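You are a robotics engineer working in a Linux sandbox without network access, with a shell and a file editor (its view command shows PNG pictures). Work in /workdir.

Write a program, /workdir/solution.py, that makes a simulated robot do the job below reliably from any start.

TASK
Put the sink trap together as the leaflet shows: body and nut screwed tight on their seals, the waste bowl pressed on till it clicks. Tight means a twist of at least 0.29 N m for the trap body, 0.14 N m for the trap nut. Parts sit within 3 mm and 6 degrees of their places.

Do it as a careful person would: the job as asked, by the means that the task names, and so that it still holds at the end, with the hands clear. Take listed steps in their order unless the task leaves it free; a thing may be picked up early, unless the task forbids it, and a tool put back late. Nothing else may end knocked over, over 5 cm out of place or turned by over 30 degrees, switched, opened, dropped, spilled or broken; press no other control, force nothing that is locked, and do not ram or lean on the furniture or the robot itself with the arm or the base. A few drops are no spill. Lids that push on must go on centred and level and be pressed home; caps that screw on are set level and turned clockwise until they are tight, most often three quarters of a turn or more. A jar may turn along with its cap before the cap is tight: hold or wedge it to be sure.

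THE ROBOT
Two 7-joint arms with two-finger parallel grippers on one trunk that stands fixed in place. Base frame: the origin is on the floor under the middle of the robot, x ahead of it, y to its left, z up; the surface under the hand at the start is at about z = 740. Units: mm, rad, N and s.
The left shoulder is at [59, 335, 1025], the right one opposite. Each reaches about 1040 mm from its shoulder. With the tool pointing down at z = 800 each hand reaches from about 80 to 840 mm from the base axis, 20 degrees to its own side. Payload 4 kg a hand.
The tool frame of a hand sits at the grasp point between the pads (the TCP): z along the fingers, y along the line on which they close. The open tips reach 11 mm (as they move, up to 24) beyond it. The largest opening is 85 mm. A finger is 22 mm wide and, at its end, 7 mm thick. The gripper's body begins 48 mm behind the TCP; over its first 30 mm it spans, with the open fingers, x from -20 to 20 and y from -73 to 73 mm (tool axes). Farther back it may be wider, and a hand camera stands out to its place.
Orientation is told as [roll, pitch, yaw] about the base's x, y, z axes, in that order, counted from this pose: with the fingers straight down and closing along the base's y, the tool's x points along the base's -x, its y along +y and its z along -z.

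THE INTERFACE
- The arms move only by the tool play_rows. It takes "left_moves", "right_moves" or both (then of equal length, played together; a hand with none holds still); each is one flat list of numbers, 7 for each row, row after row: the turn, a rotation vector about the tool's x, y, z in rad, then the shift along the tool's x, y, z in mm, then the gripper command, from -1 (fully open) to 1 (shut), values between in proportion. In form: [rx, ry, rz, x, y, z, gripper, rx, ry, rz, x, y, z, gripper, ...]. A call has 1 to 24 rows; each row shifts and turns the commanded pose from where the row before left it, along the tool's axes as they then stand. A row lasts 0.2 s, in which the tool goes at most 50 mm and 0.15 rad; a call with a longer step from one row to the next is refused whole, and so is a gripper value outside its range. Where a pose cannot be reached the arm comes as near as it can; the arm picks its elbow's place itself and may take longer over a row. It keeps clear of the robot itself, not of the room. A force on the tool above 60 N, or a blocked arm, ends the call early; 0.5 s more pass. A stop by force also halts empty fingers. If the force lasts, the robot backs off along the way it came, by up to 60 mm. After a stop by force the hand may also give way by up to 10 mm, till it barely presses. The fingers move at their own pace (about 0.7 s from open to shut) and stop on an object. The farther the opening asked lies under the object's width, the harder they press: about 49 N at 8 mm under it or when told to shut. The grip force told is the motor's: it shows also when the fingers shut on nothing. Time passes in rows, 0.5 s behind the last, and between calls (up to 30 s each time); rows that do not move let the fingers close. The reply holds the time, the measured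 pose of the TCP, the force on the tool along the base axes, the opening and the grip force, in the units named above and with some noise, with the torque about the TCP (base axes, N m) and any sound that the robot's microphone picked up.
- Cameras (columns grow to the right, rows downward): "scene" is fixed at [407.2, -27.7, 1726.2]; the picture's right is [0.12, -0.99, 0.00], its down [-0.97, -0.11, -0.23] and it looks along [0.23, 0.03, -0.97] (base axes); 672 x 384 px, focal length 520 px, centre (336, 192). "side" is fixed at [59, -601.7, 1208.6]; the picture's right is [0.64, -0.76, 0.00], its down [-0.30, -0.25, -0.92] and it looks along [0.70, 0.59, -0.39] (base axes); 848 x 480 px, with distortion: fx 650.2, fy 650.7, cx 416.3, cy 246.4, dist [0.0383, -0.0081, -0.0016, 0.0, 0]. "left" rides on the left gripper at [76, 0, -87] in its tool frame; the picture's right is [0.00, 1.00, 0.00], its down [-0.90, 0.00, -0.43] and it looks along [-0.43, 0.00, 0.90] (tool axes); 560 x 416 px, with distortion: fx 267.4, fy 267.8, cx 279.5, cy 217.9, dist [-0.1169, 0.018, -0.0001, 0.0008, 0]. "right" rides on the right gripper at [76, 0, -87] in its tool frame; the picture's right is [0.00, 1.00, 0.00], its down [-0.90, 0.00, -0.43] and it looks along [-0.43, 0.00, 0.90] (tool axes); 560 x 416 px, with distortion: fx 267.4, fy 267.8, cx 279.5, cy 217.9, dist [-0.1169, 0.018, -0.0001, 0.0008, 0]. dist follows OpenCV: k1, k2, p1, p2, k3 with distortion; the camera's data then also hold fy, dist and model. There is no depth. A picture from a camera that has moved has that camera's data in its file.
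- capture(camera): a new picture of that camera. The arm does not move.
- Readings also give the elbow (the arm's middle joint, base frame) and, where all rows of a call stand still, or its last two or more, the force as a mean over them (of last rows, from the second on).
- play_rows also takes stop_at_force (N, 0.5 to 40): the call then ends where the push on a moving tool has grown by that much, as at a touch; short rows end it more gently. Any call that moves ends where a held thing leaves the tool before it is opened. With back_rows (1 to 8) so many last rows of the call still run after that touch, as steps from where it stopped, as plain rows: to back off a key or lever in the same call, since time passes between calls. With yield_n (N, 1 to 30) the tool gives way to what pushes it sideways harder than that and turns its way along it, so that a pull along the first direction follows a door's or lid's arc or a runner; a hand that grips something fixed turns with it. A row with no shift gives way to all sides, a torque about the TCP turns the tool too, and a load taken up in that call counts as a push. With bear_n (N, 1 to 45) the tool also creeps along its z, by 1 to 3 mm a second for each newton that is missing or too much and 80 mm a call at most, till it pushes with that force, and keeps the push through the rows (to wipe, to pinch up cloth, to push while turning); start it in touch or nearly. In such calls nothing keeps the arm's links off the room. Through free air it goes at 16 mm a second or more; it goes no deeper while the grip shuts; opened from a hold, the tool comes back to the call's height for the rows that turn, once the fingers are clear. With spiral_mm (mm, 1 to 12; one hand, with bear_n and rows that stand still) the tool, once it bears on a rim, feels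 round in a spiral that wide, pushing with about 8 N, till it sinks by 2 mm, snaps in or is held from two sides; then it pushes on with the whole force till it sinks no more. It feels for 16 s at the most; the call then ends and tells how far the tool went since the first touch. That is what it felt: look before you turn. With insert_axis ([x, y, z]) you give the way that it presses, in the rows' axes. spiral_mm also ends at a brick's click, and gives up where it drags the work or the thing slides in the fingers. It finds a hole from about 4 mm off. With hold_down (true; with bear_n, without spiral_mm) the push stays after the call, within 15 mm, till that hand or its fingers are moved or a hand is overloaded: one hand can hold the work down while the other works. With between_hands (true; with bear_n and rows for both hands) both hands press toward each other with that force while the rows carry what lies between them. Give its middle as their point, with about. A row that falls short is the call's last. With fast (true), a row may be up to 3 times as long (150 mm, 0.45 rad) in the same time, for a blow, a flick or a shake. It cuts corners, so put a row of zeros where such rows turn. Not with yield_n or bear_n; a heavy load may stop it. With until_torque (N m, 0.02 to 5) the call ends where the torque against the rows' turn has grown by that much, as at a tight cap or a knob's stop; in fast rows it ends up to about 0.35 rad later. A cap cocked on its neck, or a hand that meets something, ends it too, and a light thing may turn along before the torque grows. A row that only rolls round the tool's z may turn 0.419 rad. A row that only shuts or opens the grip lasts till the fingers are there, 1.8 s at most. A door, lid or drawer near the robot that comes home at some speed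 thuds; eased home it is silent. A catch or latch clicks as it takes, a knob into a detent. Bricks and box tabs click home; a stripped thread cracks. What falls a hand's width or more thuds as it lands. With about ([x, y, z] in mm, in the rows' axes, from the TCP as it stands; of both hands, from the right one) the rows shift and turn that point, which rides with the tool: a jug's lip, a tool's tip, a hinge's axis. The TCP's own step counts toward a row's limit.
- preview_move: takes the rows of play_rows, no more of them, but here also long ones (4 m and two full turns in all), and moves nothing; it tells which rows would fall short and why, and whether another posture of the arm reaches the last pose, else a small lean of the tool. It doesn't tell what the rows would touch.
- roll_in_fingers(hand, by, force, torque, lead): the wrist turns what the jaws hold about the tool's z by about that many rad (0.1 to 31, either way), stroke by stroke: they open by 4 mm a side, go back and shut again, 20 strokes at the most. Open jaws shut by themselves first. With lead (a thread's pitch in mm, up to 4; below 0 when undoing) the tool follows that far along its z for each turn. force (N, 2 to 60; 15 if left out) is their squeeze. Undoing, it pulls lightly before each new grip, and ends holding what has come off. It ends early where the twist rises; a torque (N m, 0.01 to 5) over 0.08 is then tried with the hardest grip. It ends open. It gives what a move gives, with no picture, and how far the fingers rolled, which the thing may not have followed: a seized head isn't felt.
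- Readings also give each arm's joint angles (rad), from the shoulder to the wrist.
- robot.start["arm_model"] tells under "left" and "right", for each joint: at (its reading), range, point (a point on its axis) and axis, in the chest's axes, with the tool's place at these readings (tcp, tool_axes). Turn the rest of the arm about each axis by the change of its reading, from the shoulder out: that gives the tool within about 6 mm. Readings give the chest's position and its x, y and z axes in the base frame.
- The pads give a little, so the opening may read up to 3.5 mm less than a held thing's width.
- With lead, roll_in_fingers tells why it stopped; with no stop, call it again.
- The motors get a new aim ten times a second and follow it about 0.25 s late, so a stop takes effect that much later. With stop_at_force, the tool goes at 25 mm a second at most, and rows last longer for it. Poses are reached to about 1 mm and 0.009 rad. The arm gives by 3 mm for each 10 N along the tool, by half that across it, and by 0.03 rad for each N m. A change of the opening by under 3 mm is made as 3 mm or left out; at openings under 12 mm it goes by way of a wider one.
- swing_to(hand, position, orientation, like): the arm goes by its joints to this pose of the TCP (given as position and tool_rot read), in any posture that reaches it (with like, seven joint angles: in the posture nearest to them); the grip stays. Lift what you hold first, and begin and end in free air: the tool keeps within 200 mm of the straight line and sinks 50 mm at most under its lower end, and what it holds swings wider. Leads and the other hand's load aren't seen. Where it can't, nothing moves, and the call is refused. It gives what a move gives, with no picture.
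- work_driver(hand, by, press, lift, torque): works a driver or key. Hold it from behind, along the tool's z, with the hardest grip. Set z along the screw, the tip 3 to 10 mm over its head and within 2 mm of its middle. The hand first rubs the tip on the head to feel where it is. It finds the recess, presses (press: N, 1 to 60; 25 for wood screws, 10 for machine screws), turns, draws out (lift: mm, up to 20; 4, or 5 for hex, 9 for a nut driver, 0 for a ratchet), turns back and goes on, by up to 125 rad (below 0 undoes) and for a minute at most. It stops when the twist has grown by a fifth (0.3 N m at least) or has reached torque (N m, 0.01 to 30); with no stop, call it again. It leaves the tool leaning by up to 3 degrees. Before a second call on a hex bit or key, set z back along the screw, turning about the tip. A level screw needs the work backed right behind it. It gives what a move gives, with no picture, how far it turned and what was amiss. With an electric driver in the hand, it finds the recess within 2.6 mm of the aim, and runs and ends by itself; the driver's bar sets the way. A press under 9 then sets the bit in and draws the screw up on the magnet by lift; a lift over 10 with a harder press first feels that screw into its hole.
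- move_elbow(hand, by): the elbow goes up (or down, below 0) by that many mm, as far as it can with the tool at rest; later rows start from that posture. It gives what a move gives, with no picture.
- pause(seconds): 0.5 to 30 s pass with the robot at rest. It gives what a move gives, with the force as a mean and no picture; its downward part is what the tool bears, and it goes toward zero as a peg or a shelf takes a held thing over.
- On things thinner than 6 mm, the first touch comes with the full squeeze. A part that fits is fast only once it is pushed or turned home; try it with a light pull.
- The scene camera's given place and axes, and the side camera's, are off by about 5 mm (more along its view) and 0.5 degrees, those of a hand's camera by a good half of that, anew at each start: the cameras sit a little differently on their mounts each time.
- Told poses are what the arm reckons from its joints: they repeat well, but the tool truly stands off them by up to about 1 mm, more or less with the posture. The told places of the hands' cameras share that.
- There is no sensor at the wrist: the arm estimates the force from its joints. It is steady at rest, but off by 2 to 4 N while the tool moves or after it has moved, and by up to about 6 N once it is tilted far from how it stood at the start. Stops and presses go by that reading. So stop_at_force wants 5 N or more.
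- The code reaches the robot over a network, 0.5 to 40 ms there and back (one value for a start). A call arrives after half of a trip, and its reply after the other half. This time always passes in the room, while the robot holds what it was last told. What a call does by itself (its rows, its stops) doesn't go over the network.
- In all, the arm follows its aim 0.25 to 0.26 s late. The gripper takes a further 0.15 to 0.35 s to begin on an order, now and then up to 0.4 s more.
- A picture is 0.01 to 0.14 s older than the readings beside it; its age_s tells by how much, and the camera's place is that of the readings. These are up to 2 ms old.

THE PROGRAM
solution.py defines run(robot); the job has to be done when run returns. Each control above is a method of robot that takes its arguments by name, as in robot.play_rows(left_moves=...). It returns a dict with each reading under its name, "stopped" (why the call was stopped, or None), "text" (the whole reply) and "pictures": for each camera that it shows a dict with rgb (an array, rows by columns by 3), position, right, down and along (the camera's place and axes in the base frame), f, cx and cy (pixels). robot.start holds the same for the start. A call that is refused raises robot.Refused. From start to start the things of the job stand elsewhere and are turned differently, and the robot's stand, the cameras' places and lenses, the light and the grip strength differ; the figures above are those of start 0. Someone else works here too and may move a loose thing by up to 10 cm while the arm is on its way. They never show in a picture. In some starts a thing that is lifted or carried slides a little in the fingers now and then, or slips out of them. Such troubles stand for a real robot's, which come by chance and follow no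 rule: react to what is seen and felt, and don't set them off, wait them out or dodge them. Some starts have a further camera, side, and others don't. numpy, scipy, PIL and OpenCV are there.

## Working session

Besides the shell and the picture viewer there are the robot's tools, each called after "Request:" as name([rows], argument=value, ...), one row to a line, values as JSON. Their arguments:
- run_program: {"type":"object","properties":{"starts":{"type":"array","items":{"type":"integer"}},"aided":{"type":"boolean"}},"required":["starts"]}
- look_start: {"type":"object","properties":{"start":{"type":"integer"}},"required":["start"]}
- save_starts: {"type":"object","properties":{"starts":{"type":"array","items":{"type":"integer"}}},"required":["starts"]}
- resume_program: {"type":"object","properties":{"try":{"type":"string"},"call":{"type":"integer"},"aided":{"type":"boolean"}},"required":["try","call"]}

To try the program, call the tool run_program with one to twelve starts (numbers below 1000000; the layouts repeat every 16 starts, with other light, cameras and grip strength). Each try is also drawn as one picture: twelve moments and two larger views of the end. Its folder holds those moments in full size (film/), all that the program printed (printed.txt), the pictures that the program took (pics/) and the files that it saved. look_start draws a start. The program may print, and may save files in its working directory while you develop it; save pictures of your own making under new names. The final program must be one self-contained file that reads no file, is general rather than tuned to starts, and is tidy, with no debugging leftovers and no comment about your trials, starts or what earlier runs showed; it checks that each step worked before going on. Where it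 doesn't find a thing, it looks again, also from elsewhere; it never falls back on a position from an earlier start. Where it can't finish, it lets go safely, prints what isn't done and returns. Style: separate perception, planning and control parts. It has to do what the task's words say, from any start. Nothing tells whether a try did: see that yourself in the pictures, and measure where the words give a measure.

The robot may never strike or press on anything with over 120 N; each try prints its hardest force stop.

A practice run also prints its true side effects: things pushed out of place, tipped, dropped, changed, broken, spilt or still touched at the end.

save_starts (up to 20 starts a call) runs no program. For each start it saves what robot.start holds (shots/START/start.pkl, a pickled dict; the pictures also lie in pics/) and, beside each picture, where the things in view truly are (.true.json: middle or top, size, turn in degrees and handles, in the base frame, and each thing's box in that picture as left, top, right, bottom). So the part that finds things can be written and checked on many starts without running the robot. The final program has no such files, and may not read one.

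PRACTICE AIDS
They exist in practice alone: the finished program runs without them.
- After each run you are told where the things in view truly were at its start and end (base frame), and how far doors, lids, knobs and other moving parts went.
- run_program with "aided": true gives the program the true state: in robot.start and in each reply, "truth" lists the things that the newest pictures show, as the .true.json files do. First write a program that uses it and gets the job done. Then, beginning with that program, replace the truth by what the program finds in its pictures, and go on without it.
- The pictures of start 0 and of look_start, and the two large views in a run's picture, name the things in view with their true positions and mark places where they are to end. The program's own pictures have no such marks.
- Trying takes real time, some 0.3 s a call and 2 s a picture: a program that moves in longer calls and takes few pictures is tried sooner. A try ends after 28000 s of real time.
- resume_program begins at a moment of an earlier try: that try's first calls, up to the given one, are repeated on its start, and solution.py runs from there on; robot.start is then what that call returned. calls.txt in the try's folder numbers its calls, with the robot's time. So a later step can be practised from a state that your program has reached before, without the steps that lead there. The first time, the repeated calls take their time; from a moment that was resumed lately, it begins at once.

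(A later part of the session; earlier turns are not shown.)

```bash
cd /workdir; cat src/40_c* src/60_j*
```

```text
# ======================================================================================
# Control
# ======================================================================================

OPEN = 85.0
SHUT = 0.0
MAX_ROWS = 24
ROW_TURN = 0.14
GIVE = 0.3
WRIST = 340.0
WRIST_RANGE = (300.0, 742.0)


class Trouble(Exception):
    """A step went otherwise than planned; it has to be taken up again from what is then seen."""


class Lost(Trouble):
    """The part that a hand was holding is no longer in its fingers."""


class Misfit(Trouble):
    """A part sits wrongly on the trap, so that it has to be taken off and set on anew."""


class Displaced(Trouble):
    """The trap does not stand where it stood."""


class OutOfReach(Trouble):
    """An arm cannot follow its rows from the posture that it is in."""


class Rig:
    """The robot's interface, with its latest readings and the sounds that it has heard."""

    def __init__(self, robot):
        self.robot, self.readings, self.sounds = robot, robot.start, []
        self.left, self.right = Arm(self, "left"), Arm(self, "right")
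        self.arms = (self.left, self.right)

    def call(self, control, **arguments):
        try:
            reply = getattr(self.robot, control)(**arguments)
        except self.robot.Refused as refusal:
            raise Trouble(f"{control} was refused: {refusal}") from None
        if "left_position" in reply:
            self.readings = reply
        self.sounds += re.findall(r"heard: (.*)", reply.get("text", ""))
        return reply

    def heard_click(self):
        return any("snap" in sound or "click" in sound for sound in self.sounds)

    def other(self, arm):
        return self.right if arm is self.left else self.left


class Arm:
    """One arm, its gripper and its camera."""

    def __init__(self, rig, side):
        self.rig, self.side = rig, side
        self.sign = 1.0 if side == "left" else -1.0
        self.shoulder = np.array([59.0, 335.0 * self.sign, 1025.0])
        self.aim = self.pose
        self.opening = min(self.gap, OPEN) if self.reading("grip_force") < 5 else SHUT
        self.mounting = None
        self.load = self.grasp = None

    def reading(self, name):
        return np.array(self.rig.readings[f"{self.side}_{name}"], float)

    @property
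    def pose(self):
        R = Rotation.from_euler("xyz", self.reading("tool_rot")).as_matrix()
        return Pose(self.reading("position"), R @ FINGERS_DOWN)

    @property
    def gap(self):
        return float(self.reading("finger_gap"))

    @property
    def gripper(self):
        return Gripper(self.pose, min(self.gap, OPEN))

    @property
    def fingertips(self):
        """The height of the fingertips."""
        return self.pose.advanced(fingertip_reach(min(self.gap, OPEN))).p[2]

    @property
    def held(self):
        return self.load.carried_by(self.pose)

    @property
    def points_down(self):
        return self.pose.axis[2] < -0.6

    def yaw_of(self, pose):
        """A downward pose's yaw, counted within the range that this wrist can roll through."""
        middle = 2.35 * self.sign
        return middle + wrap(heading_of(pose.R[:, 1]) - np.pi / 2 - middle)

    def stretch(self, pose):
        """How far the wrist is from the shoulder with the tool at a pose."""
        return np.linalg.norm(pose.advanced(-WRIST).p - self.shoulder)

    def reaches(self, pose):
        return WRIST_RANGE[0] < self.stretch(pose) < WRIST_RANGE[1]

    def within_reach(self, pose, spare=0.0):
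        """A pose, drawn level toward the shoulder until it is in reach with something to spare."""
        wrist = pose.advanced(-WRIST).p - self.shoulder
        excess = np.linalg.norm(wrist[:2]) + spare - np.sqrt(WRIST_RANGE[1] ** 2 - wrist[2] ** 2)
        return pose.shifted(-max(excess, 0.0) * level(heading_of(wrist)))

    def can_pass(self, *goals):
        """Whether the arm, from its present posture, would get through these poses."""
        poses = [self.aim]
        for goal in goals:
            poses += [self.between(poses[-1], goal, 0.5), goal]
        steps = [a.inverse() @ b for a, b in zip(poses, poses[1:])]
        return "fall short" not in self.rig.call("preview_move", **self._rows(steps))["text"]

    def look(self, slack=0.1):
        picture = self.rig.call("capture", camera=self.side)["pictures"][self.side]
        hands = [arm.gripper for arm in self.rig.arms]
        if self.mounting is None:
            return View(picture, hands)
        return View(picture, hands, slack).remounted(self.mounting)

    def _rows(self, steps):
        command = 1 - 2 * self.opening / OPEN
        return {f"{self.side}_moves": [float(v) for step in steps for v in (*rotvec_of(step.R), *step.p, command)]}

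    def play(self, steps, **options):
        """Play steps, each a pose in the frame of the one before. Returns why it stopped, if it did."""
        reply = self.rig.call("play_rows", **self._rows(steps), **options)
        for step in steps:
            self.aim = self.aim @ step
        self._trim_aim(fully=bool(reply["stopped"]) or "bear_n" in options)
        if "left the tool" in (reply["stopped"] or "") and self.load:
            raise Lost(f"the {self.load.part.name} slipped out of the fingers")
        if "out of reach" in reply["text"]:
            self.aim = self.pose
            raise OutOfReach(f"the {self.side} hand does not reach where it should")
        return reply["stopped"]

    def _trim_aim(self, fully):
        """Draw the reckoned aim toward the measured pose, which takes out steady errors."""
        error = self.pose.inverse() @ self.aim
        kept = 0.0 if fully else 0.6 if np.linalg.norm(error.p) < 2 else 0.1
        self.aim = self.pose @ Pose(kept * error.p, turn(kept * rotvec_of(error.R)))

    def turning(self, start, goal):
        """The turn from one pose to another: a yaw within the wrist's range, and the rest in tool axes."""
        downward = max(start.axis[2], goal.axis[2]) < -0.6
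        yaw = self.yaw_of(goal) - self.yaw_of(start) if downward else 0.0
        return yaw, rotvec_of(start.R.T @ turn(-yaw * UP) @ goal.R)

    def between(self, start, goal, share):
        """The pose at a share of the straight way from one pose to another."""
        yaw, rest = self.turning(start, goal)
        return Pose(start.p + share * (goal.p - start.p), turn(share * yaw * UP) @ start.R @ turn(share * rest))

    def line(self, start, goal, speed, eased=True):
        """Steps along a straight line, at up to speed mm a row."""
        yaw, rest = self.turning(start, goal)
        length = np.linalg.norm(goal.p - start.p)
        count = max(length / speed, (abs(yaw) + np.linalg.norm(rest)) / ROW_TURN)
        count = max(1, int(np.ceil(max(np.pi / 2 * count, np.sqrt(length / speed) * 3) if eased else count)))
        shares = np.linspace(0, 1, count + 1)
        if eased:
            shares = (1 - np.cos(np.pi * shares)) / 2
        poses = [self.between(start, goal, share) for share in shares]
        return [a.inverse() @ b for a, b in zip(poses, poses[1:])]

    def move(self, *goals, speed=45.0):
        """Go through free air by way of these poses, as far as they are in reach."""
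        goals = [self.within_reach(goal) for goal in goals]
        steps = [step for a, b in zip((self.aim, *goals), goals) for step in self.line(a, b, speed)]
        for batch in np.array_split(np.arange(len(steps)), np.ceil(len(steps) / MAX_ROWS)):
            stopped = self.play([steps[i] for i in batch])
            if stopped:
                raise Trouble(f"the {self.side} arm was stopped: {stopped}")

    def settle(self, goal, tolerance=0.4, speed=20.0):
        """Go to a pose and correct what is left across the tool's axis."""
        for attempt in range(7):
            self.move(goal.advanced(-0.9 * (attempt % 2)), speed=speed)
            if np.linalg.norm(goal.to_local(self.pose.p)[:2]) < tolerance:
                break

    def feel(self, goal, force=7.0, speed=5.0):
        """Go slowly toward a pose. Returns whether something was touched on the way."""
        speed = max(speed, np.linalg.norm(goal.p - self.aim.p) / (MAX_ROWS - 0.1))
        return bool(self.play(self.line(self.aim, goal, speed, eased=False), stop_at_force=force))

    def bear(self, force, rows=8, roll=0.0, **options):
        """Push along the tool with this force, rolling clockwise meanwhile."""
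        self.play([Pose(R=turn(roll / rows * UP))] * rows, bear_n=force, **options)

    def back_off(self, distance):
        """Draw straight back along the tool, which also ends a push."""
        goal = self.within_reach(self.aim.advanced(-distance))
        for _ in range(5):
            push = -self.reading("wrist_force") @ self.pose.axis
            self.play(self.line(self.aim, goal.advanced(-GIVE * push if push > 8 else 0.0), speed=20.0))
            self.aim = self.pose
            if goal.to_local(self.aim.p)[2] < 2.5:
                return
        raise Trouble(f"the {self.side} hand does not come free")

    def roll(self, angle, per_row=0.35, **options):
        """Roll clockwise about the tool's axis."""
        count = max(1, int(np.ceil(abs(angle) / per_row)))
        return self.play([Pose(R=turn(angle / count * UP))] * count, **options)

    def roll_to(self, yaw, per_row=0.35):
        if abs(self.yaw_of(self.aim) - yaw) > 0.02:
            self.roll(self.yaw_of(self.aim) - yaw, per_row)

    def spin_to(self, yaw):
        """Roll by the last joint alone, so that the rest of the arm keeps its posture."""
        posture = self.reading("joint angles")
        posture[6] -= self.sign * (yaw - self.yaw_of(self.pose))
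        self.swing(pointing_down(self.aim.p, yaw), posture)

    def grip(self, opening):
        """Drive the jaws to an opening and return the opening reached."""
        self.opening = float(np.clip(opening, SHUT, OPEN))
        self.play([Pose()])
        return self.gap

    def open_to(self, opening):
        if abs(self.gap - opening) > 2.5:
            self.grip(opening)

    def screw(self, by, lead, torque):
        """Turn what lies between the jaws, stroke by stroke. Returns whether the twist rose."""
        reply = self.rig.call("roll_in_fingers", hand=self.side, by=by, force=20, lead=lead, torque=torque)
        self.aim, self.opening = self.pose, min(self.gap, OPEN)
        return bool(reply["stopped"])

    def twist(self):
        """The torque on the hand about the upright, at rest."""
        return float(self.reading("wrist_torque")[2])

    def swing(self, goal, posture):
        """Go by the joints to a pose, in the posture nearest to the given one."""
        orientation = Rotation.from_matrix(goal.R @ FINGERS_DOWN).as_euler("xyz")
        self.rig.call("swing_to", hand=self.side, position=goal.p.tolist(), orientation=orientation.tolist(),
                      like=list(posture))
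        self.aim = self.pose
        if np.linalg.norm(self.aim.p - goal.p) > 15:
            raise Trouble(f"the {self.side} arm did not get to its place")


# ======================================================================================
# The job
# ======================================================================================

BODY_TWIST = 0.29
NUT_TWIST = 0.14
ATTEMPTS = 8


class Job(Fitter):
    """The leaflet's steps, each with its checks. Any step can be begun again after a trouble."""

    def get_ready(self):
        """Both hands look over the table, from more places if need be, until all parts are found."""
        for arm in self.rig.arms:
            arm.open_to(OPEN)
            self.go_home(arm)
        views = []
        for lookout in TRAY_LOOKOUTS:
            views += self.overview([lookout])
            self.bench.take_stock(views)
            if len(self.bench.loose) == len(PARTS):
                break

    def set_out_cup(self):
        """The cup is stood in the open, where both hands get at it and check their cameras against it."""
        bench = self.bench
        side = bench.loose[CUP].middle[1] if CUP in bench.loose else 1.0
        for arm in sorted(self.rig.arms, key=lambda arm: -arm.sign * side):
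            self.find(arm, CUP)
            if bench.off_axis(bench.loose[CUP]) > 20 or bench.loose[CUP].pose.tilt > 0.02:
                self.pick(arm, CUP)
                self.put_down(arm, tool_for(arm.load, WORK_SPOT, pointing_down(WORK_SPOT)))
                self.find(arm, CUP)
            if arm.mounting is None:
                self.calibrate_camera(arm, bench.loose[CUP])
        bench.note_trap(bench.loose[CUP].pose)
        bench.add(CUP)

    def calibrate_camera(self, arm, cup):
        if self.bench.off_axis(cup) > 20 or cup.pose.tilt > 0.02:
            raise Trouble("the cup does not stand on the work spot")
        arm.open_to(OPEN)
        views = []
        for ahead in (70, 0):
            arm.move(pointing_down(cup.pose.p + [ahead, 0, 92]))
            views.append(arm.look())
        for yaw in (1.5, 3.0):
            arm.spin_to(arm.sign * yaw)
            views.append(arm.look())
        arm.spin_to(0.0)
        mounting, score = calibrate(views, cup)
        if score < FOUND:
            raise Trouble("the cup did not show clearly from all sides")
        arm.mounting = mounting

    def fit_cup_seal(self):
        """The red seal goes over the cup's neck, down to its shoulder."""
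        self.set_on_trap(self.left, CUP_SEAL, CUP.height - 1)
        self.seat_seal(self.left, CUP_SEAL)

    def fit_body(self):
        """The body is set on the cup's thread and screwed down until it sinks no more."""
        arm, bench, last = self.left, self.bench, np.inf
        self.set_on_trap(arm, BODY, SEAT[BODY] + 9)
        for _ in range(12):
            arm.roll_to(STROKE + 0.3)
            above = self.height_over_seat(arm, BODY)
            if above < 2.0 and last - above < 0.7:
                bench.note_trap(Pose(bench.base.p, bench.loose[BODY].pose.R))
                bench.add(BODY)
                return
            last = above
            self.turn_by_neck(arm, STROKE, push=15.0, above=above)
        raise Misfit("the trap body does not screw down")

    def tighten_body(self):
        """The body is twisted tight while the other hand holds the cup, with the spout out of its way."""
        arm, bench, yaw = self.left, self.bench, 1.5 * np.pi + 0.2
        self.point_spout(arm, np.radians(115), push=15.0)
        arm.roll_to(yaw)
        self.sight_trap(arm)
        self.take_neck(arm)
        self.close_vice(self.right, cup_vice_pose(self.right, bench.trap), GRIPS[CUP].width)
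        twist = self.tighten(arm, BODY_TWIST + 0.23, reach=0.7)
        bench.note_trap(bench.base.turned((arm.yaw_of(arm.pose) - yaw) * UP))
        arm.grip(arm.grasp.opening)
        self.open_vice()
        arm.back_off(arm.grasp.rise)
        if twist < BODY_TWIST + 0.1:
            raise Trouble("the trap body is not tight yet")
        print(f"The trap body is tight: {twist:.2f} N m.")

    def turn_spout_away(self):
        """The spout is turned away from the left hand, which is to hold the body later."""
        self.point_spout(self.left, np.radians(-90))
        self.left.roll_to(0.0)
        self.sight_trap(self.left)
        self.go_home(self.left)

    def fit_pipe(self):
        """The dip pipe slides into the body, black band up."""
        self.set_on_trap(self.left, PIPE, SEAT[PIPE])
        self.confirm(self.left, PIPE)

    def fit_pipe_seal(self):
        """The blue seal is pushed down the pipe onto the body's neck."""
        self.set_on_trap(self.left, PIPE_SEAL, SEAT[PIPE] + PIPE.height - 4)
        self.seat_seal(self.left, PIPE_SEAL)

    def fit_nut(self):
        """The nut goes over the pipe and is screwed tight on the blue seal while the body is held."""
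        arm, bench = self.right, self.bench
        self.set_on_trap(arm, NUT, SEAT[NUT] + 8.5)
        above = self.height_over_seat(arm, NUT)
        self.close_vice(self.left, level_vice_pose(self.left, bench.trap, 77.0), 52.0)
        self.reach_round(arm, grasp_from_above(bench.seat_of(NUT, above), arm.yaw_of(arm.aim)))
        for _ in range(4):
            if arm.screw(by=9.0, lead=3.0, torque=0.2):
                break
        arm.roll_to(max(arm.yaw_of(arm.aim), -4.4), per_row=0.15)
        self.close_on(arm)
        twist = self.tighten(arm, NUT_TWIST + 0.2, reach=0.7)
        self.let_go(arm, bench.top + 34 - arm.pose.p[2])
        self.open_vice()
        arm.roll_to(0.0)
        if twist < NUT_TWIST + 0.12:
            raise Trouble("the trap nut is not tight yet")
        self.confirm(arm, NUT)
        print(f"The trap nut is tight: {twist:.2f} N m.")

    def fit_bowl(self):
        """The waste bowl is set on the pipe and pressed until it clicks.

        Its rim is taken deep between the fingers, where their links bear on it and cannot slip off.
        """
        arm, rig, top = self.right, self.rig, TABLE + SEAT[BOWL] + BOWL.height
        if not self.bench.on_trap(BOWL):
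            self.go_home(arm)
            rig.sounds.clear()
        self.set_on_trap(arm, BOWL, SEAT[BOWL] + 1)
        if not rig.heard_click():
            self.height_over_seat(arm, BOWL)
            if not self.push_down(arm, GRIPS[BOWL].width + 4, 0.0, top + 6, top - 58, PUSHES[1:], rig.heard_click):
                arm.play([Pose([0, 0, 0.5])] * 5)
            arm.back_off(3)
            arm.grip(OPEN)
            arm.move(arm.aim.at_height(top + 36), speed=15.0)
        if not rig.heard_click():
            raise Misfit("the waste bowl did not click")
        self.confirm(arm, BOWL)

    def fit_strainer(self):
        """The strainer is laid into the bowl."""
        self.set_on_trap(self.right, STRAINER, SEAT[STRAINER], force=10.0)
        self.confirm(self.right, STRAINER)

    def fit_stopper(self):
        """The stopper is set into the strainer and pressed home; the fingertips feel its height."""
        arm, top = self.right, TABLE + SEAT[STOPPER] + STOPPER.height
        self.set_on_trap(arm, STOPPER, SEAT[STOPPER], force=20.0)
        self.height_over_seat(arm, STOPPER)
        home = self.push_down(arm, SHUT, 0.0, top + 12, top - 2, PUSHES[1:3], lambda: abs(arm.fingertips - top) < 1.8)
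        arm.back_off(30)
        if not home:
            raise Misfit("the waste stopper does not go home")
        self.bench.add(STOPPER)

    def stand_clear(self):
        for arm in self.rig.arms:
            self.go_home(arm)

    def steps(self):
        return [self.get_ready, self.set_out_cup, self.fit_cup_seal, self.fit_body, self.tighten_body,
                self.turn_spout_away, self.fit_pipe, self.fit_pipe_seal, self.fit_nut, self.fit_bowl,
                self.fit_strainer, self.fit_stopper, self.stand_clear]

    def release(self, arm, lost):
        """Free a downward hand. A part that it carries is set on the table; one that is in the trap stays."""
        bench = self.bench
        if not arm.load:
            if arm.reading("grip_force") > 5:
                arm.grip(arm.gap + 18)
            return
        held = arm.held
        if lost or bench.over_trap(held) and held.bottom < bench.top + 1:
            arm.load = None
            bench.note(held)
            arm.grip(arm.grasp.opening)
        else:
            try:
                arm.move(arm.aim.raised(10))
                self.put_down(arm, plan_set_down(arm, bench.things()))
            except Trouble:
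                # The part has met something or is gone; pressing on would do no good.
                self.let_go(arm)
        if not bench.on_trap(held.part):
            bench.mislay(held.part)

    def rise_clear(self, arm):
        """Draw an empty hand back and up over the parts; an arm that cannot follow is swung to its usual posture."""
        nearby = [it.top + 45 for it in self.bench.things() if np.linalg.norm((it.middle - arm.pose.p)[:2]) < 100]
        height = max([arm.aim.p[2], HOVER_HEIGHT, *nearby])
        try:
            arm.back_off(8)
            arm.move(arm.aim.at_height(height), speed=25.0)
        except OutOfReach:
            arm.swing(pointing_down(arm.aim.p).at_height(height + 50), DOWN_POSTURE)

    def recover(self, trouble):
        """Let go of everything safely and bring the hands to where a step can begin again."""
        bench = self.bench
        for arm in self.rig.arms:
            arm.aim = arm.pose
        self.misfit = isinstance(trouble, Misfit)
        trap_known = not isinstance(trouble, Displaced) or bench.locate_trap(self.side_views(self.left))
        downward = [arm for arm in self.rig.arms if arm.points_down]
        for arm in downward:
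            self.release(arm, isinstance(trouble, Lost))
        if self.vice:
            self.open_vice()
        for arm in downward:
            self.rise_clear(arm)
        if not trap_known:
            trap_known = bench.locate_trap(self.close_views(self.hand_for(self.left, bench.base.p), bench.base.p))
        if trap_known and bench.trap_astray and not any(map(bench.on_trap, PARTS)):
            self.slide_trap(self.left, WORK_SPOT)

    def carry_out(self, step, trouble=None):
        """Do a step, beginning again after each trouble. Returns the last trouble if it did not get done."""
        self.misfit = False
        for _ in range(ATTEMPTS):
            try:
                if trouble:
                    self.recover(trouble)
                step()
                return None
            except Trouble as new_trouble:
                trouble = new_trouble
                print(f"{name_of(step)}: {trouble}")
        return trouble


def name_of(step):
    return step.__name__.replace("_", " ")


def run(robot):
    job = Job(robot)
    steps = job.steps()
    for index, step in enumerate(steps):
        trouble = job.carry_out(step)
        if trouble:
            job.carry_out(job.stand_clear, trouble)
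            print("Not done: " + ", ".join(map(name_of, steps[index:])))
            return
    print("The trap is put together.")
```

```bash
cd /workdir; cat src/55_s*
```

```text
# ======================================================================================
# Skills: moving about, handling loose parts, working on the trap
# ======================================================================================

DOWN_POSTURE = (-0.3, 0.5, -0.8, 1.55, 0.37, 1.25, 2.55)
SIDE_POSTURE = (-0.85, 1.05, -0.7, 2.05, -0.82, 0.9, 2.6)
TRAY_LOOKOUTS = ((600, 200, 1000), (480, 130, 1000), (560, 330, 980), (660, 110, 970))
FRONT_LOOKOUTS = ((560, 480, 1000), (350, 400, 1000), (350, 150, 1000))
CLOSE_LOOKS = ((-20, 70, 0), (-20, -70, 0), (0, 0, 0))
PUSHES = (12, 20, 28, 36, 45)


class Hands:
    """Both arms at the bench: how they move about, and how they find, take and put down loose parts."""

    def __init__(self, robot):
        self.rig, self.bench = Rig(robot), Bench()
        self.left, self.right = self.rig.arms
        self.failed_grasps = []

    def obstacles(self, arm, without=None):
        return self.bench.things(without) + [self.rig.other(arm).gripper]

    def travel(self, arm, goal):
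        """Take a downward hand to a pose: empty well above the parts, loaded low over the table."""
        goal, obstacles = arm.within_reach(goal), self.obstacles(arm)
        detour = plan_detour(arm, goal)
        if arm.load:
            hang = max(pose.p[2] - arm.load.carried_by(pose).bottom for pose in (arm.pose, *detour, goal))
            lowest, speed, margin = CARRY_HEIGHT + hang, 35.0, 10.0
        else:
            lowest, speed, margin = min(HOVER_HEIGHT, goal.p[2]), 45.0, 20.0
        detour = [lifted_clear(arm, pose.at_height(max(lowest, arm.aim.p[2])), obstacles, margin) for pose in detour]
        for pose in (*detour, goal):
            arm.move(*plan_route(arm, pose, lowest, obstacles, margin), speed=speed)

    def go_home(self, arm):
        """Bring an empty hand to its resting pose, pointing down in a known posture."""
        if arm.points_down:
            self.travel(arm, home_pose(arm, arm.yaw_of(arm.aim)))
        else:
            arm.move(far_watch_pose(arm))
        arm.swing(home_pose(arm), DOWN_POSTURE)

    def go_watch(self, arm):
        """Bring an empty hand to where its camera sees the trap from the side."""
        if arm.points_down:
            self.travel(arm, home_pose(arm, arm.yaw_of(arm.aim)))
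            arm.swing(far_watch_pose(arm), SIDE_POSTURE)
        arm.open_to(OPEN)
        goal = watch_pose(arm, self.bench.trap)
        if np.linalg.norm(goal.p - arm.aim.p) > 8:
            arm.move(goal)

    def point_down(self, arm):
        if not arm.points_down:
            self.go_home(arm)

    def take_sides(self, arm):
        """Make one hand the worker, pointing down, and the other the watcher."""
        self.point_down(arm)
        self.go_watch(self.rig.other(arm))

    def hand_for(self, worker, place):
        """The hand that is to work at a place, with the other one out of its way."""
        inward = -place[1] * worker.sign
        at_hand = inward < 0 or inward < 160 and worker.reaches(pointing_down(place).at_height(TABLE + 80))
        arm = worker if at_hand else self.rig.other(worker)
        other = self.rig.other(arm)
        if place[1] * arm.sign < 40 or other.points_down and other.pose.p[1] * other.sign < 200:
            self.point_down(other)
            if np.linalg.norm(aside_pose(other).p - other.aim.p) > 20:
                self.travel(other, aside_pose(other))
        self.point_down(arm)
        return arm

    def look_down_on(self, arm, place):
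        goal = arm.within_reach(pointing_down(place).at_height(HOVER_HEIGHT), spare=20.0)
        self.travel(arm, lifted_clear(arm, goal, self.obstacles(arm), 15.0))
        return arm.look()

    def close_views(self, arm, place):
        arm.open_to(OPEN)
        return [self.look_down_on(arm, place + offset) for offset in CLOSE_LOOKS]

    def overview(self, lookouts):
        """Pictures of the table from both hands, each on its own side."""
        views = []
        for x, y, z in lookouts:
            for arm in self.rig.arms:
                self.travel(arm, pointing_down([x, y * arm.sign, z]))
                views.append(arm.look(slack=1.0))
        return views

    def likely_places(self, part):
        """Where to look for a part: where it was last, then wherever on the table there is something like it."""
        if part in self.bench.mislaid:
            yield self.bench.mislaid[part]
        for arm in self.rig.arms:
            self.go_home(arm)
            arm.open_to(OPEN)
        views = self.overview(TRAY_LOOKOUTS + FRONT_LOOKOUTS)
        yield from (sighting.placed.middle for sighting in self.bench.candidates(views, part, TABLE_BOUNDS)[:3])

    def find(self, worker, part):
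        """Bring a hand over a loose part and measure how it lies. Returns that hand."""
        bench = self.bench
        if part in bench.loose:
            arm = self.hand_for(worker, bench.loose[part].middle)
            if bench.locate(self.look_down_on(arm, bench.loose[part].middle), part, reach=20):
                return arm
            bench.mislay(part)
        for place in self.likely_places(part):
            for _ in range(3):
                arm = self.hand_for(worker, place)
                if not bench.identify(self.close_views(arm, place), part, place):
                    break
                looked_at, place = place, bench.loose[part].middle
                if np.linalg.norm((place - looked_at)[:2]) < 40:
                    return arm
                bench.mislay(part)
        if bench.fitted:
            bench.note(bench.seat_of(part))
        raise Trouble(f"the {part.name} was not found")

    def pick(self, worker, part):
        """Take a part squarely. One that is askew, cramped or beyond the worker's reach is first set down anew."""
        bench = self.bench
        for _ in range(7):
            arm = self.find(worker, part)
            placed = bench.loose[part]
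            grasps = square_grasps(arm, placed, self.failed_grasps) + raised_wall_grasps(arm, placed)
            grasps = plan_grasps(arm, grasps + slanting_grasps(placed), self.obstacles(arm, part), self.failed_grasps)
            cramped = bench.fitted and bench.off_axis(placed) < 100 and not (grasps and grasps[0].square)
            if cramped and not bench.trap_astray:
                self.slide_trap(arm, plan_room_for(placed))
                bench.mislay(part)
                continue
            grasp = self.come_near(arm, part, grasps)
            self.take(arm, self.aimed_anew(arm, grasp), CARRY_HEIGHT)
            if arm is worker and grasp.square and not bench.trap_astray:
                return
            self.put_down(arm, plan_set_down(arm, bench.things()))
            if bench.trap_astray:
                self.slide_trap(arm, WORK_SPOT)
        raise Trouble(f"the {part.name} could not be stood up")

    def come_near(self, arm, part, grasps):
        """Choose the first grasp that the arm gets to, and come down to just short of it."""
        for grasp in grasps[:24]:
            over = grasp.approach.at_height(max(arm.aim.p[2], grasp.approach.p[2]))
            if arm.can_pass(arm.within_reach(over), grasp.approach, grasp.pose):
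                break
        else:
            self.bench.mislay(part)
            raise Trouble(f"there is no way to take the {part.name}")
        self.failed_grasps.append(grasp)
        arm.open_to(grasp.opening)
        self.travel(arm, over)
        if arm.feel(grasp.approach, force=10.0):
            self.bench.mislay(part)
            raise Trouble(f"something stands in the way to the {part.name}")
        return grasp

    def aimed_anew(self, arm, grasp):
        """A grasp on a loose part, corrected by a last look from close by."""
        part = grasp.part
        still_there = self.bench.locate(arm.look(), part, reach=8)
        grasp = type(grasp)(self.bench.loose[part], grasp.pose.R, grasp.slide)
        self.bench.mislay(part)
        if not still_there:
            raise Trouble(f"the {part.name} is no longer where it was")
        return grasp

    def take(self, arm, grasp, height):
        """Come down round a part, grip it and lift it until its lowest point is at about a height."""
        self.reach_round(arm, grasp)
        self.close_on(arm)
        arm.load = grasp.load(arm.pose)
        self.bench.mislay(grasp.part)
        arm.move(arm.aim.raised(max(12.0, height - grasp.placed.bottom)), speed=10.0)
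        self.check_load(arm)
        self.failed_grasps.pop()

    def reach_round(self, arm, grasp):
        """Lower the open fingers on either side of a part."""
        arm.grasp = grasp
        arm.open_to(grasp.opening)
        arm.settle(grasp.approach, tolerance=0.8)
        if arm.feel(grasp.pose) and grasp.pose.to_local(arm.pose.p)[2] < -2:
            raise Trouble(f"the fingers met something on their way round the {grasp.part.name}")
        if grasp.part not in SEALS:
            arm.settle(grasp.pose, tolerance=0.7)
        elif grasp.gauged:
            self.gauge_depth(arm, grasp)

    def gauge_depth(self, arm, grasp):
        """Set the fingertips at their height beside a flat seal, counted from a touch on what it lies on."""
        goal, tips = grasp.pose, grasp.grip.tips + grasp.slide
        if arm.feel(goal.raised(-tips - 6), force=6.0, speed=1.5) and abs(arm.pose.p[2] + tips - goal.p[2]) < 1.8:
            goal = goal.at_height(arm.pose.p[2] + tips)
        for attempt in range(5):
            arm.move(goal.raised(4), speed=10.0)
            arm.feel(goal.raised(-0.1 * attempt), speed=2.0)
            if -0.3 - 0.15 * attempt < arm.pose.p[2] - goal.p[2] < 0.3:
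                return

    def close_on(self, arm):
        """Shut the jaws on the part between them."""
        if not arm.grasp.holds(arm.grip(SHUT)):
            raise Trouble(f"the jaws did not shut on the {arm.grasp.part.name} as they should")

    def check_load(self, arm):
        if not arm.grasp.holds(arm.gap):
            raise Lost(f"the {arm.load.part.name} is not in the fingers")

    def let_go(self, arm, rise=0.0):
        """Open the fingers and draw back until they are clear of the part, and by at least rise."""
        if arm.load:
            self.bench.note(arm.held)
            arm.load = None
        arm.grip(arm.grasp.opening)
        arm.back_off(max(rise, arm.grasp.rise))

    def put_down(self, arm, goal):
        """Set the held part on the table, which it meets with the tool at about a given pose."""
        part, square = arm.load.part, arm.grasp.square
        self.travel(arm, goal.raised(22))
        self.check_load(arm)
        arm.feel(goal.raised(-3 if square else -10), speed=2.0)
        self.let_go(arm)
        if square:
            self.bench.note(stood_up(self.bench.loose[part]))
        else:
            self.bench.mislay(part)

    def follow_trap(self, sighting):
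        if sighting.score < FOLLOWED:
            raise Displaced("the trap is not where it was")
        self.bench.note_trap(sighting.placed.pose)

    def slide_trap(self, worker, spot):
        """Take the trap by its topmost firm part and slide it over the table to a spot."""
        bench = self.bench
        part = next(part for part in reversed(bench.fitted) if part not in (*SEALS, STRAINER, STOPPER))
        arm = self.hand_for(worker, bench.base.p)
        arm.open_to(OPEN)
        view, loose = self.look_down_on(arm, bench.base.p), list(bench.loose.values())
        self.follow_trap(find_near([view], bench.trap, loose, reach=12.0, lift=0.4, turned=False))
        grasps = plan_grasps(arm, square_grasps(arm, bench.seat_of(part)), loose, self.failed_grasps)
        self.reach_round(arm, self.come_near(arm, part, grasps))
        self.close_on(arm)
        self.failed_grasps.pop()
        arm.move(arm.aim.shifted(spot - bench.base.p), speed=8.0)
        bench.note_trap(Pose(arm.pose.p, bench.base.R))
        self.let_go(arm, bench.top + 34 - arm.pose.p[2])


class Fitter(Hands):
    """Work on the trap: one hand sets on, pushes or turns a part, while the other watches or holds."""

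    def __init__(self, robot):
        super().__init__(robot)
        self.vice = None
        self.misfit = False

    def side_views(self, arm):
        """Pictures from a working hand and from the hand that watches it."""
        return [arm.look(), self.rig.other(arm).look(slack=1.0)]

    def come_over_trap(self, arm, height, yaw):
        self.take_sides(arm)
        self.travel(arm, pointing_down(self.bench.base.p, yaw).at_height(height))

    def sight_trap(self, arm):
        self.follow_trap(find_near(self.side_views(arm), self.bench.trap, reach=12.0, lift=0.4, turned=False))

    def sight_rider(self, arm, part, askew=False):
        """See how a part sits on the trap. Returns its middle's height over its seat, or None."""
        trap, rider = find_trap_and_rider(self.side_views(arm), self.bench.trap, part, askew)
        self.follow_trap(trap)
        if rider.score < FOLLOWED:
            return None
        self.bench.note(rider.placed)
        return rider.placed.middle[2] - part.middle[2] - trap.placed.pose.p[2] - SEAT[part]

    def height_over_seat(self, arm, part):
        above = self.sight_rider(arm, part)
        if above is None:
            raise Trouble(f"the {part.name} does not sit on the trap as it should")
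        return above

    def on_rim(self, seal):
        return self.bench.loose[seal].top > self.bench.top + 1.5

    def caught(self, seal):
        """Whether a seal lies so far askew on the trap's rim that a push would jam it."""
        placed, limits = self.bench.loose[seal], SEAL_PUSHES[seal]
        return self.on_rim(seal) and (self.bench.off_axis(placed) > limits.play or placed.pose.tilt > limits.tilt)

    def may_stay(self, arm, part, height):
        """Look for a part on the trap. Returns whether it sits there well enough to go on from."""
        bench = self.bench
        self.come_over_trap(arm, max(bench.top, bench.loose[part].top) + 45, 0.0)
        above = self.sight_rider(arm, part, askew=True)
        if above is None:
            bench.mislay(part)
            return False
        if above < 6 and part in (BODY, NUT) or part is BOWL and self.rig.heard_click():
            return True
        if part in SEALS:
            return not (self.caught(part) or self.misfit and self.on_rim(part))
        off, tilt = bench.off_axis(bench.loose[part]), bench.loose[part].pose.tilt
        if part is STOPPER:
            return not self.misfit and off < 4
        return not self.misfit and off < 2 and tilt < 0.06 and above < height - SEAT[part] + 2.5

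    def lift_off(self, arm, part):
        """Take a part that sits wrongly off the trap again. One that may hang askew is set down on the table.

        The pipe seal clings to the loose pipe, so the other hand holds that meanwhile.
        """
        bench, placed = self.bench, self.bench.loose[part]
        if part in SEALS:
            grasps = [grasp_off_rim(arm, placed, bench.trap)]
        else:
            grasps = square_grasps(arm, placed) + slanting_grasps(placed)
            grasps = plan_grasps(arm, grasps, self.obstacles(arm, part), self.failed_grasps)
        grasp = self.come_near(arm, part, grasps)
        if part is PIPE_SEAL:
            holder = self.rig.other(arm)
            self.close_vice(holder, level_vice_pose(holder, bench.trap, 129.0), GRIPS[PIPE].width)
        self.take(arm, grasp, bench.top + (45 if part in SEALS else 12))
        if self.vice:
            self.open_vice()
        views, lifted = self.side_views(arm), bench.trap.shifted(arm.pose.p - grasp.pose.p)
        if measure(views, lifted, [arm.held]).score > max(FOLLOWED, measure(views, bench.trap, [arm.held]).score):
            arm.feel(grasp.pose.raised(-1.0))
            self.let_go(arm)
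            raise Displaced(f"the trap came up with the {part.name}")
        if part in SEALS or not grasp.square:
            self.put_down(arm, plan_set_down(arm, bench.things()))

    def set_on_trap(self, arm, part, height, force=8.0):
        """Fetch a part and set it on the trap with its foot at a height, unless it sits there already."""
        bench = self.bench
        if bench.on_trap(part) and self.may_stay(arm, part, height):
            return
        if bench.on_trap(part):
            self.lift_off(arm, part)
        elif part in bench.loose:
            self.take_sides(arm)
        if not arm.load:
            self.pick(arm, part)
        self.line_up(arm, *((2.0, 0.4) if part is PIPE_SEAL else (4.0, 0.65)))
        self.lower_onto(arm, height, force)
        self.let_go(arm, max(bench.top, arm.held.top) + 36 - arm.pose.p[2])

    def sight_load(self, arm):
        """See how the held part hangs over the trap. Returns how far its foot is off the trap's axis."""
        self.check_load(arm)
        trap, held = find_trap_and_load(self.side_views(arm), self.bench.trap, arm.held, arm.pose)
        self.follow_trap(trap)
        if held.score < FOLLOWED:
            raise Trouble(f"the {arm.load.part.name} does not sit in the fingers as it should")
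        arm.load = held.placed.seen_from(arm.pose)
        return np.linalg.norm((held.placed.pose.p - self.bench.base.p)[:2])

    def line_up(self, arm, height, tolerance):
        """Bring the held part onto the trap's axis, at a height over its top."""
        self.travel(arm, plan_over_trap(arm, self.bench.trap, 14.0))
        self.go_watch(self.rig.other(arm))
        self.sight_load(arm)
        for attempt in range(6):
            arm.settle(plan_over_trap(arm, self.bench.trap, height), tolerance=0.6 * tolerance + 0.1)
            if self.sight_load(arm) < tolerance + 0.06 * attempt:
                return

    def lower_onto(self, arm, height, force):
        """Lower the held part along the trap's axis until its foot is at a height over the table."""
        start, goal = arm.aim, arm.aim.raised(TABLE + height - arm.held.pose.p[2])
        inside = goal.p[2] + min(6.0, 0.75 * (self.bench.trap.part.height - height))
        if arm.load.part in SEALS:
            arm.feel(goal, force=5.0, speed=1.5)
            return
        if arm.feel(goal.raised(-2.0), speed=2.0):
            arm.bear(force)
        if arm.pose.p[2] > inside:
            arm.bear(force + 4, rows=10, spiral_mm=3)
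        if arm.pose.p[2] > inside:
            arm.back_off(start.p[2] - arm.pose.p[2] + 5)
            raise Trouble(f"the {arm.load.part.name} does not go into its place")

    def confirm(self, arm, part):
        if not -4 < self.height_over_seat(arm, part) < 2 or self.bench.loose[part].pose.tilt > 0.07:
            raise Misfit(f"the {part.name} is not in its place")
        self.bench.add(part)

    def push_down(self, arm, gap, yaw, start, end, forces, done):
        """Push with the fingers a gap apart round the trap's axis, their tips going from one height toward another.

        The push grows through the forces until done() holds. Returns whether it came to that.
        """
        arm.grip(gap)
        arm.roll_to(yaw)
        arm.settle(pointing_down(self.bench.base.p, yaw).at_height(start + fingertip_reach(gap)), tolerance=0.45)
        arm.feel(arm.aim.raised(end - start), force=8.0, speed=2.0)
        for force in forces:
            arm.bear(force, rows=10)
            if done():
                return True
        return False

    def seat_seal(self, arm, seal):
        """Push a seal down its neck with the fingertips until it lies level on its seat.

        The tight pipe seal is first pressed flush with the rim, which keeps it from tipping.
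        """
        bench, gap, end, home = self.bench, SEAL_PUSHES[seal].gap, TABLE + SEAT[seal] + seal.height, False
        for attempt in range(6):
            above, placed = self.height_over_seat(arm, seal), bench.loose[seal]
            if home and above < 2.5 and placed.pose.tilt < 0.12:
                bench.add(seal)
                return
            if self.caught(seal) or attempt > 1 and self.on_rim(seal):
                break
            yaw = yaw_along(arm, heading_of(placed.pose.axis) if placed.pose.tilt > 0.05 else attempt * np.pi / 2)
            start = max(placed.top, bench.top) + 4
            if seal is PIPE_SEAL and self.on_rim(seal):
                self.push_down(arm, PIPE_RIM_GAP, yaw, start, bench.top - 1, PUSHES[:3],
                               lambda: arm.fingertips < bench.top + 0.7)
            else:
                home = self.push_down(arm, gap, yaw, start, end - 0.5, PUSHES[attempt // 2:],
                                      lambda: arm.fingertips < end + 1)
            arm.back_off(6)
            arm.grip(gap + 12)
            arm.move(arm.aim.at_height(bench.top + 40))
        raise Misfit(f"the {seal.name} does not go down to its seat")

    def take_neck(self, arm, above=0.0):
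        """Grip the body's neck from above, at the hand's present yaw."""
        self.reach_round(arm, grasp_from_above(self.bench.seat_of(BODY, above), arm.yaw_of(arm.aim)))
        self.close_on(arm)

    def turn_by_neck(self, arm, angle, push, above=0.0):
        """One clockwise stroke on the body's neck.

        A push keeps the cup from turning along; without one, the whole trap turns and is slid
        back to the work spot.
        """
        self.take_neck(arm, above)
        if push:
            arm.bear(push, rows=int(np.ceil(angle / 0.25)), roll=angle)
        else:
            arm.move(Pose([*WORK_SPOT[:2], arm.aim.p[2]], turn(-angle * UP) @ arm.aim.R), speed=5.0)
        self.bench.note_trap(Pose(arm.pose.p, turn(-angle * UP) @ self.bench.base.R))
        self.let_go(arm)

    def point_spout(self, arm, heading, push=0.0):
        """Turn the trap clockwise on the table until its spout has about this heading."""
        self.come_over_trap(arm, self.bench.top + 34, arm.yaw_of(arm.aim) if arm.points_down else 0.0)
        for _ in range(4):
            angle = (heading_of(self.bench.base.R[:, 0]) - heading + 0.35) % (2 * np.pi) - 0.35
            if angle < 0.35:
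                return
            arm.roll_to(min(angle, STROKE) + 0.3)
            self.sight_trap(arm)
            self.turn_by_neck(arm, min(angle, STROKE), push)
        raise Trouble("the trap does not turn")

    def close_vice(self, arm, goal, width):
        """Take hold of the trap from the side."""
        self.vice = arm
        arm.move(goal.advanced(-70))
        if arm.feel(goal, force=9.0) and np.linalg.norm(arm.pose.p - goal.p) > 3:
            raise Trouble("the holding hand does not get round the trap")
        arm.settle(goal, tolerance=0.6)
        if abs(arm.grip(SHUT) - width) > 3:
            raise Trouble("the holding hand did not shut on the trap")

    def open_vice(self):
        arm, self.vice = self.vice, None
        arm.grip(OPEN)
        arm.back_off(70)
        self.go_watch(arm)

    def tighten(self, arm, wanted, reach):
        """Twist what the hand grips against the holding hand. Returns the greatest twist measured."""
        def twist():
            return (arm.twist() - self.vice.twist()) / 2

        rest = [Pose()] * 3
        arm.play(rest)
        idle, start, peak, stalled = twist(), arm.yaw_of(arm.pose), 0.0, 0
        while peak < wanted and stalled < 8 and start - arm.yaw_of(arm.pose) < reach:
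            arm.play([Pose(R=turn((0.01 if peak > 0.15 else 0.022) * UP))] + rest)
            now = twist() - idle
            stalled = stalled + 1 if 0.25 < peak and now < peak + 0.02 else 0
            peak = max(peak, now)
        return peak
```

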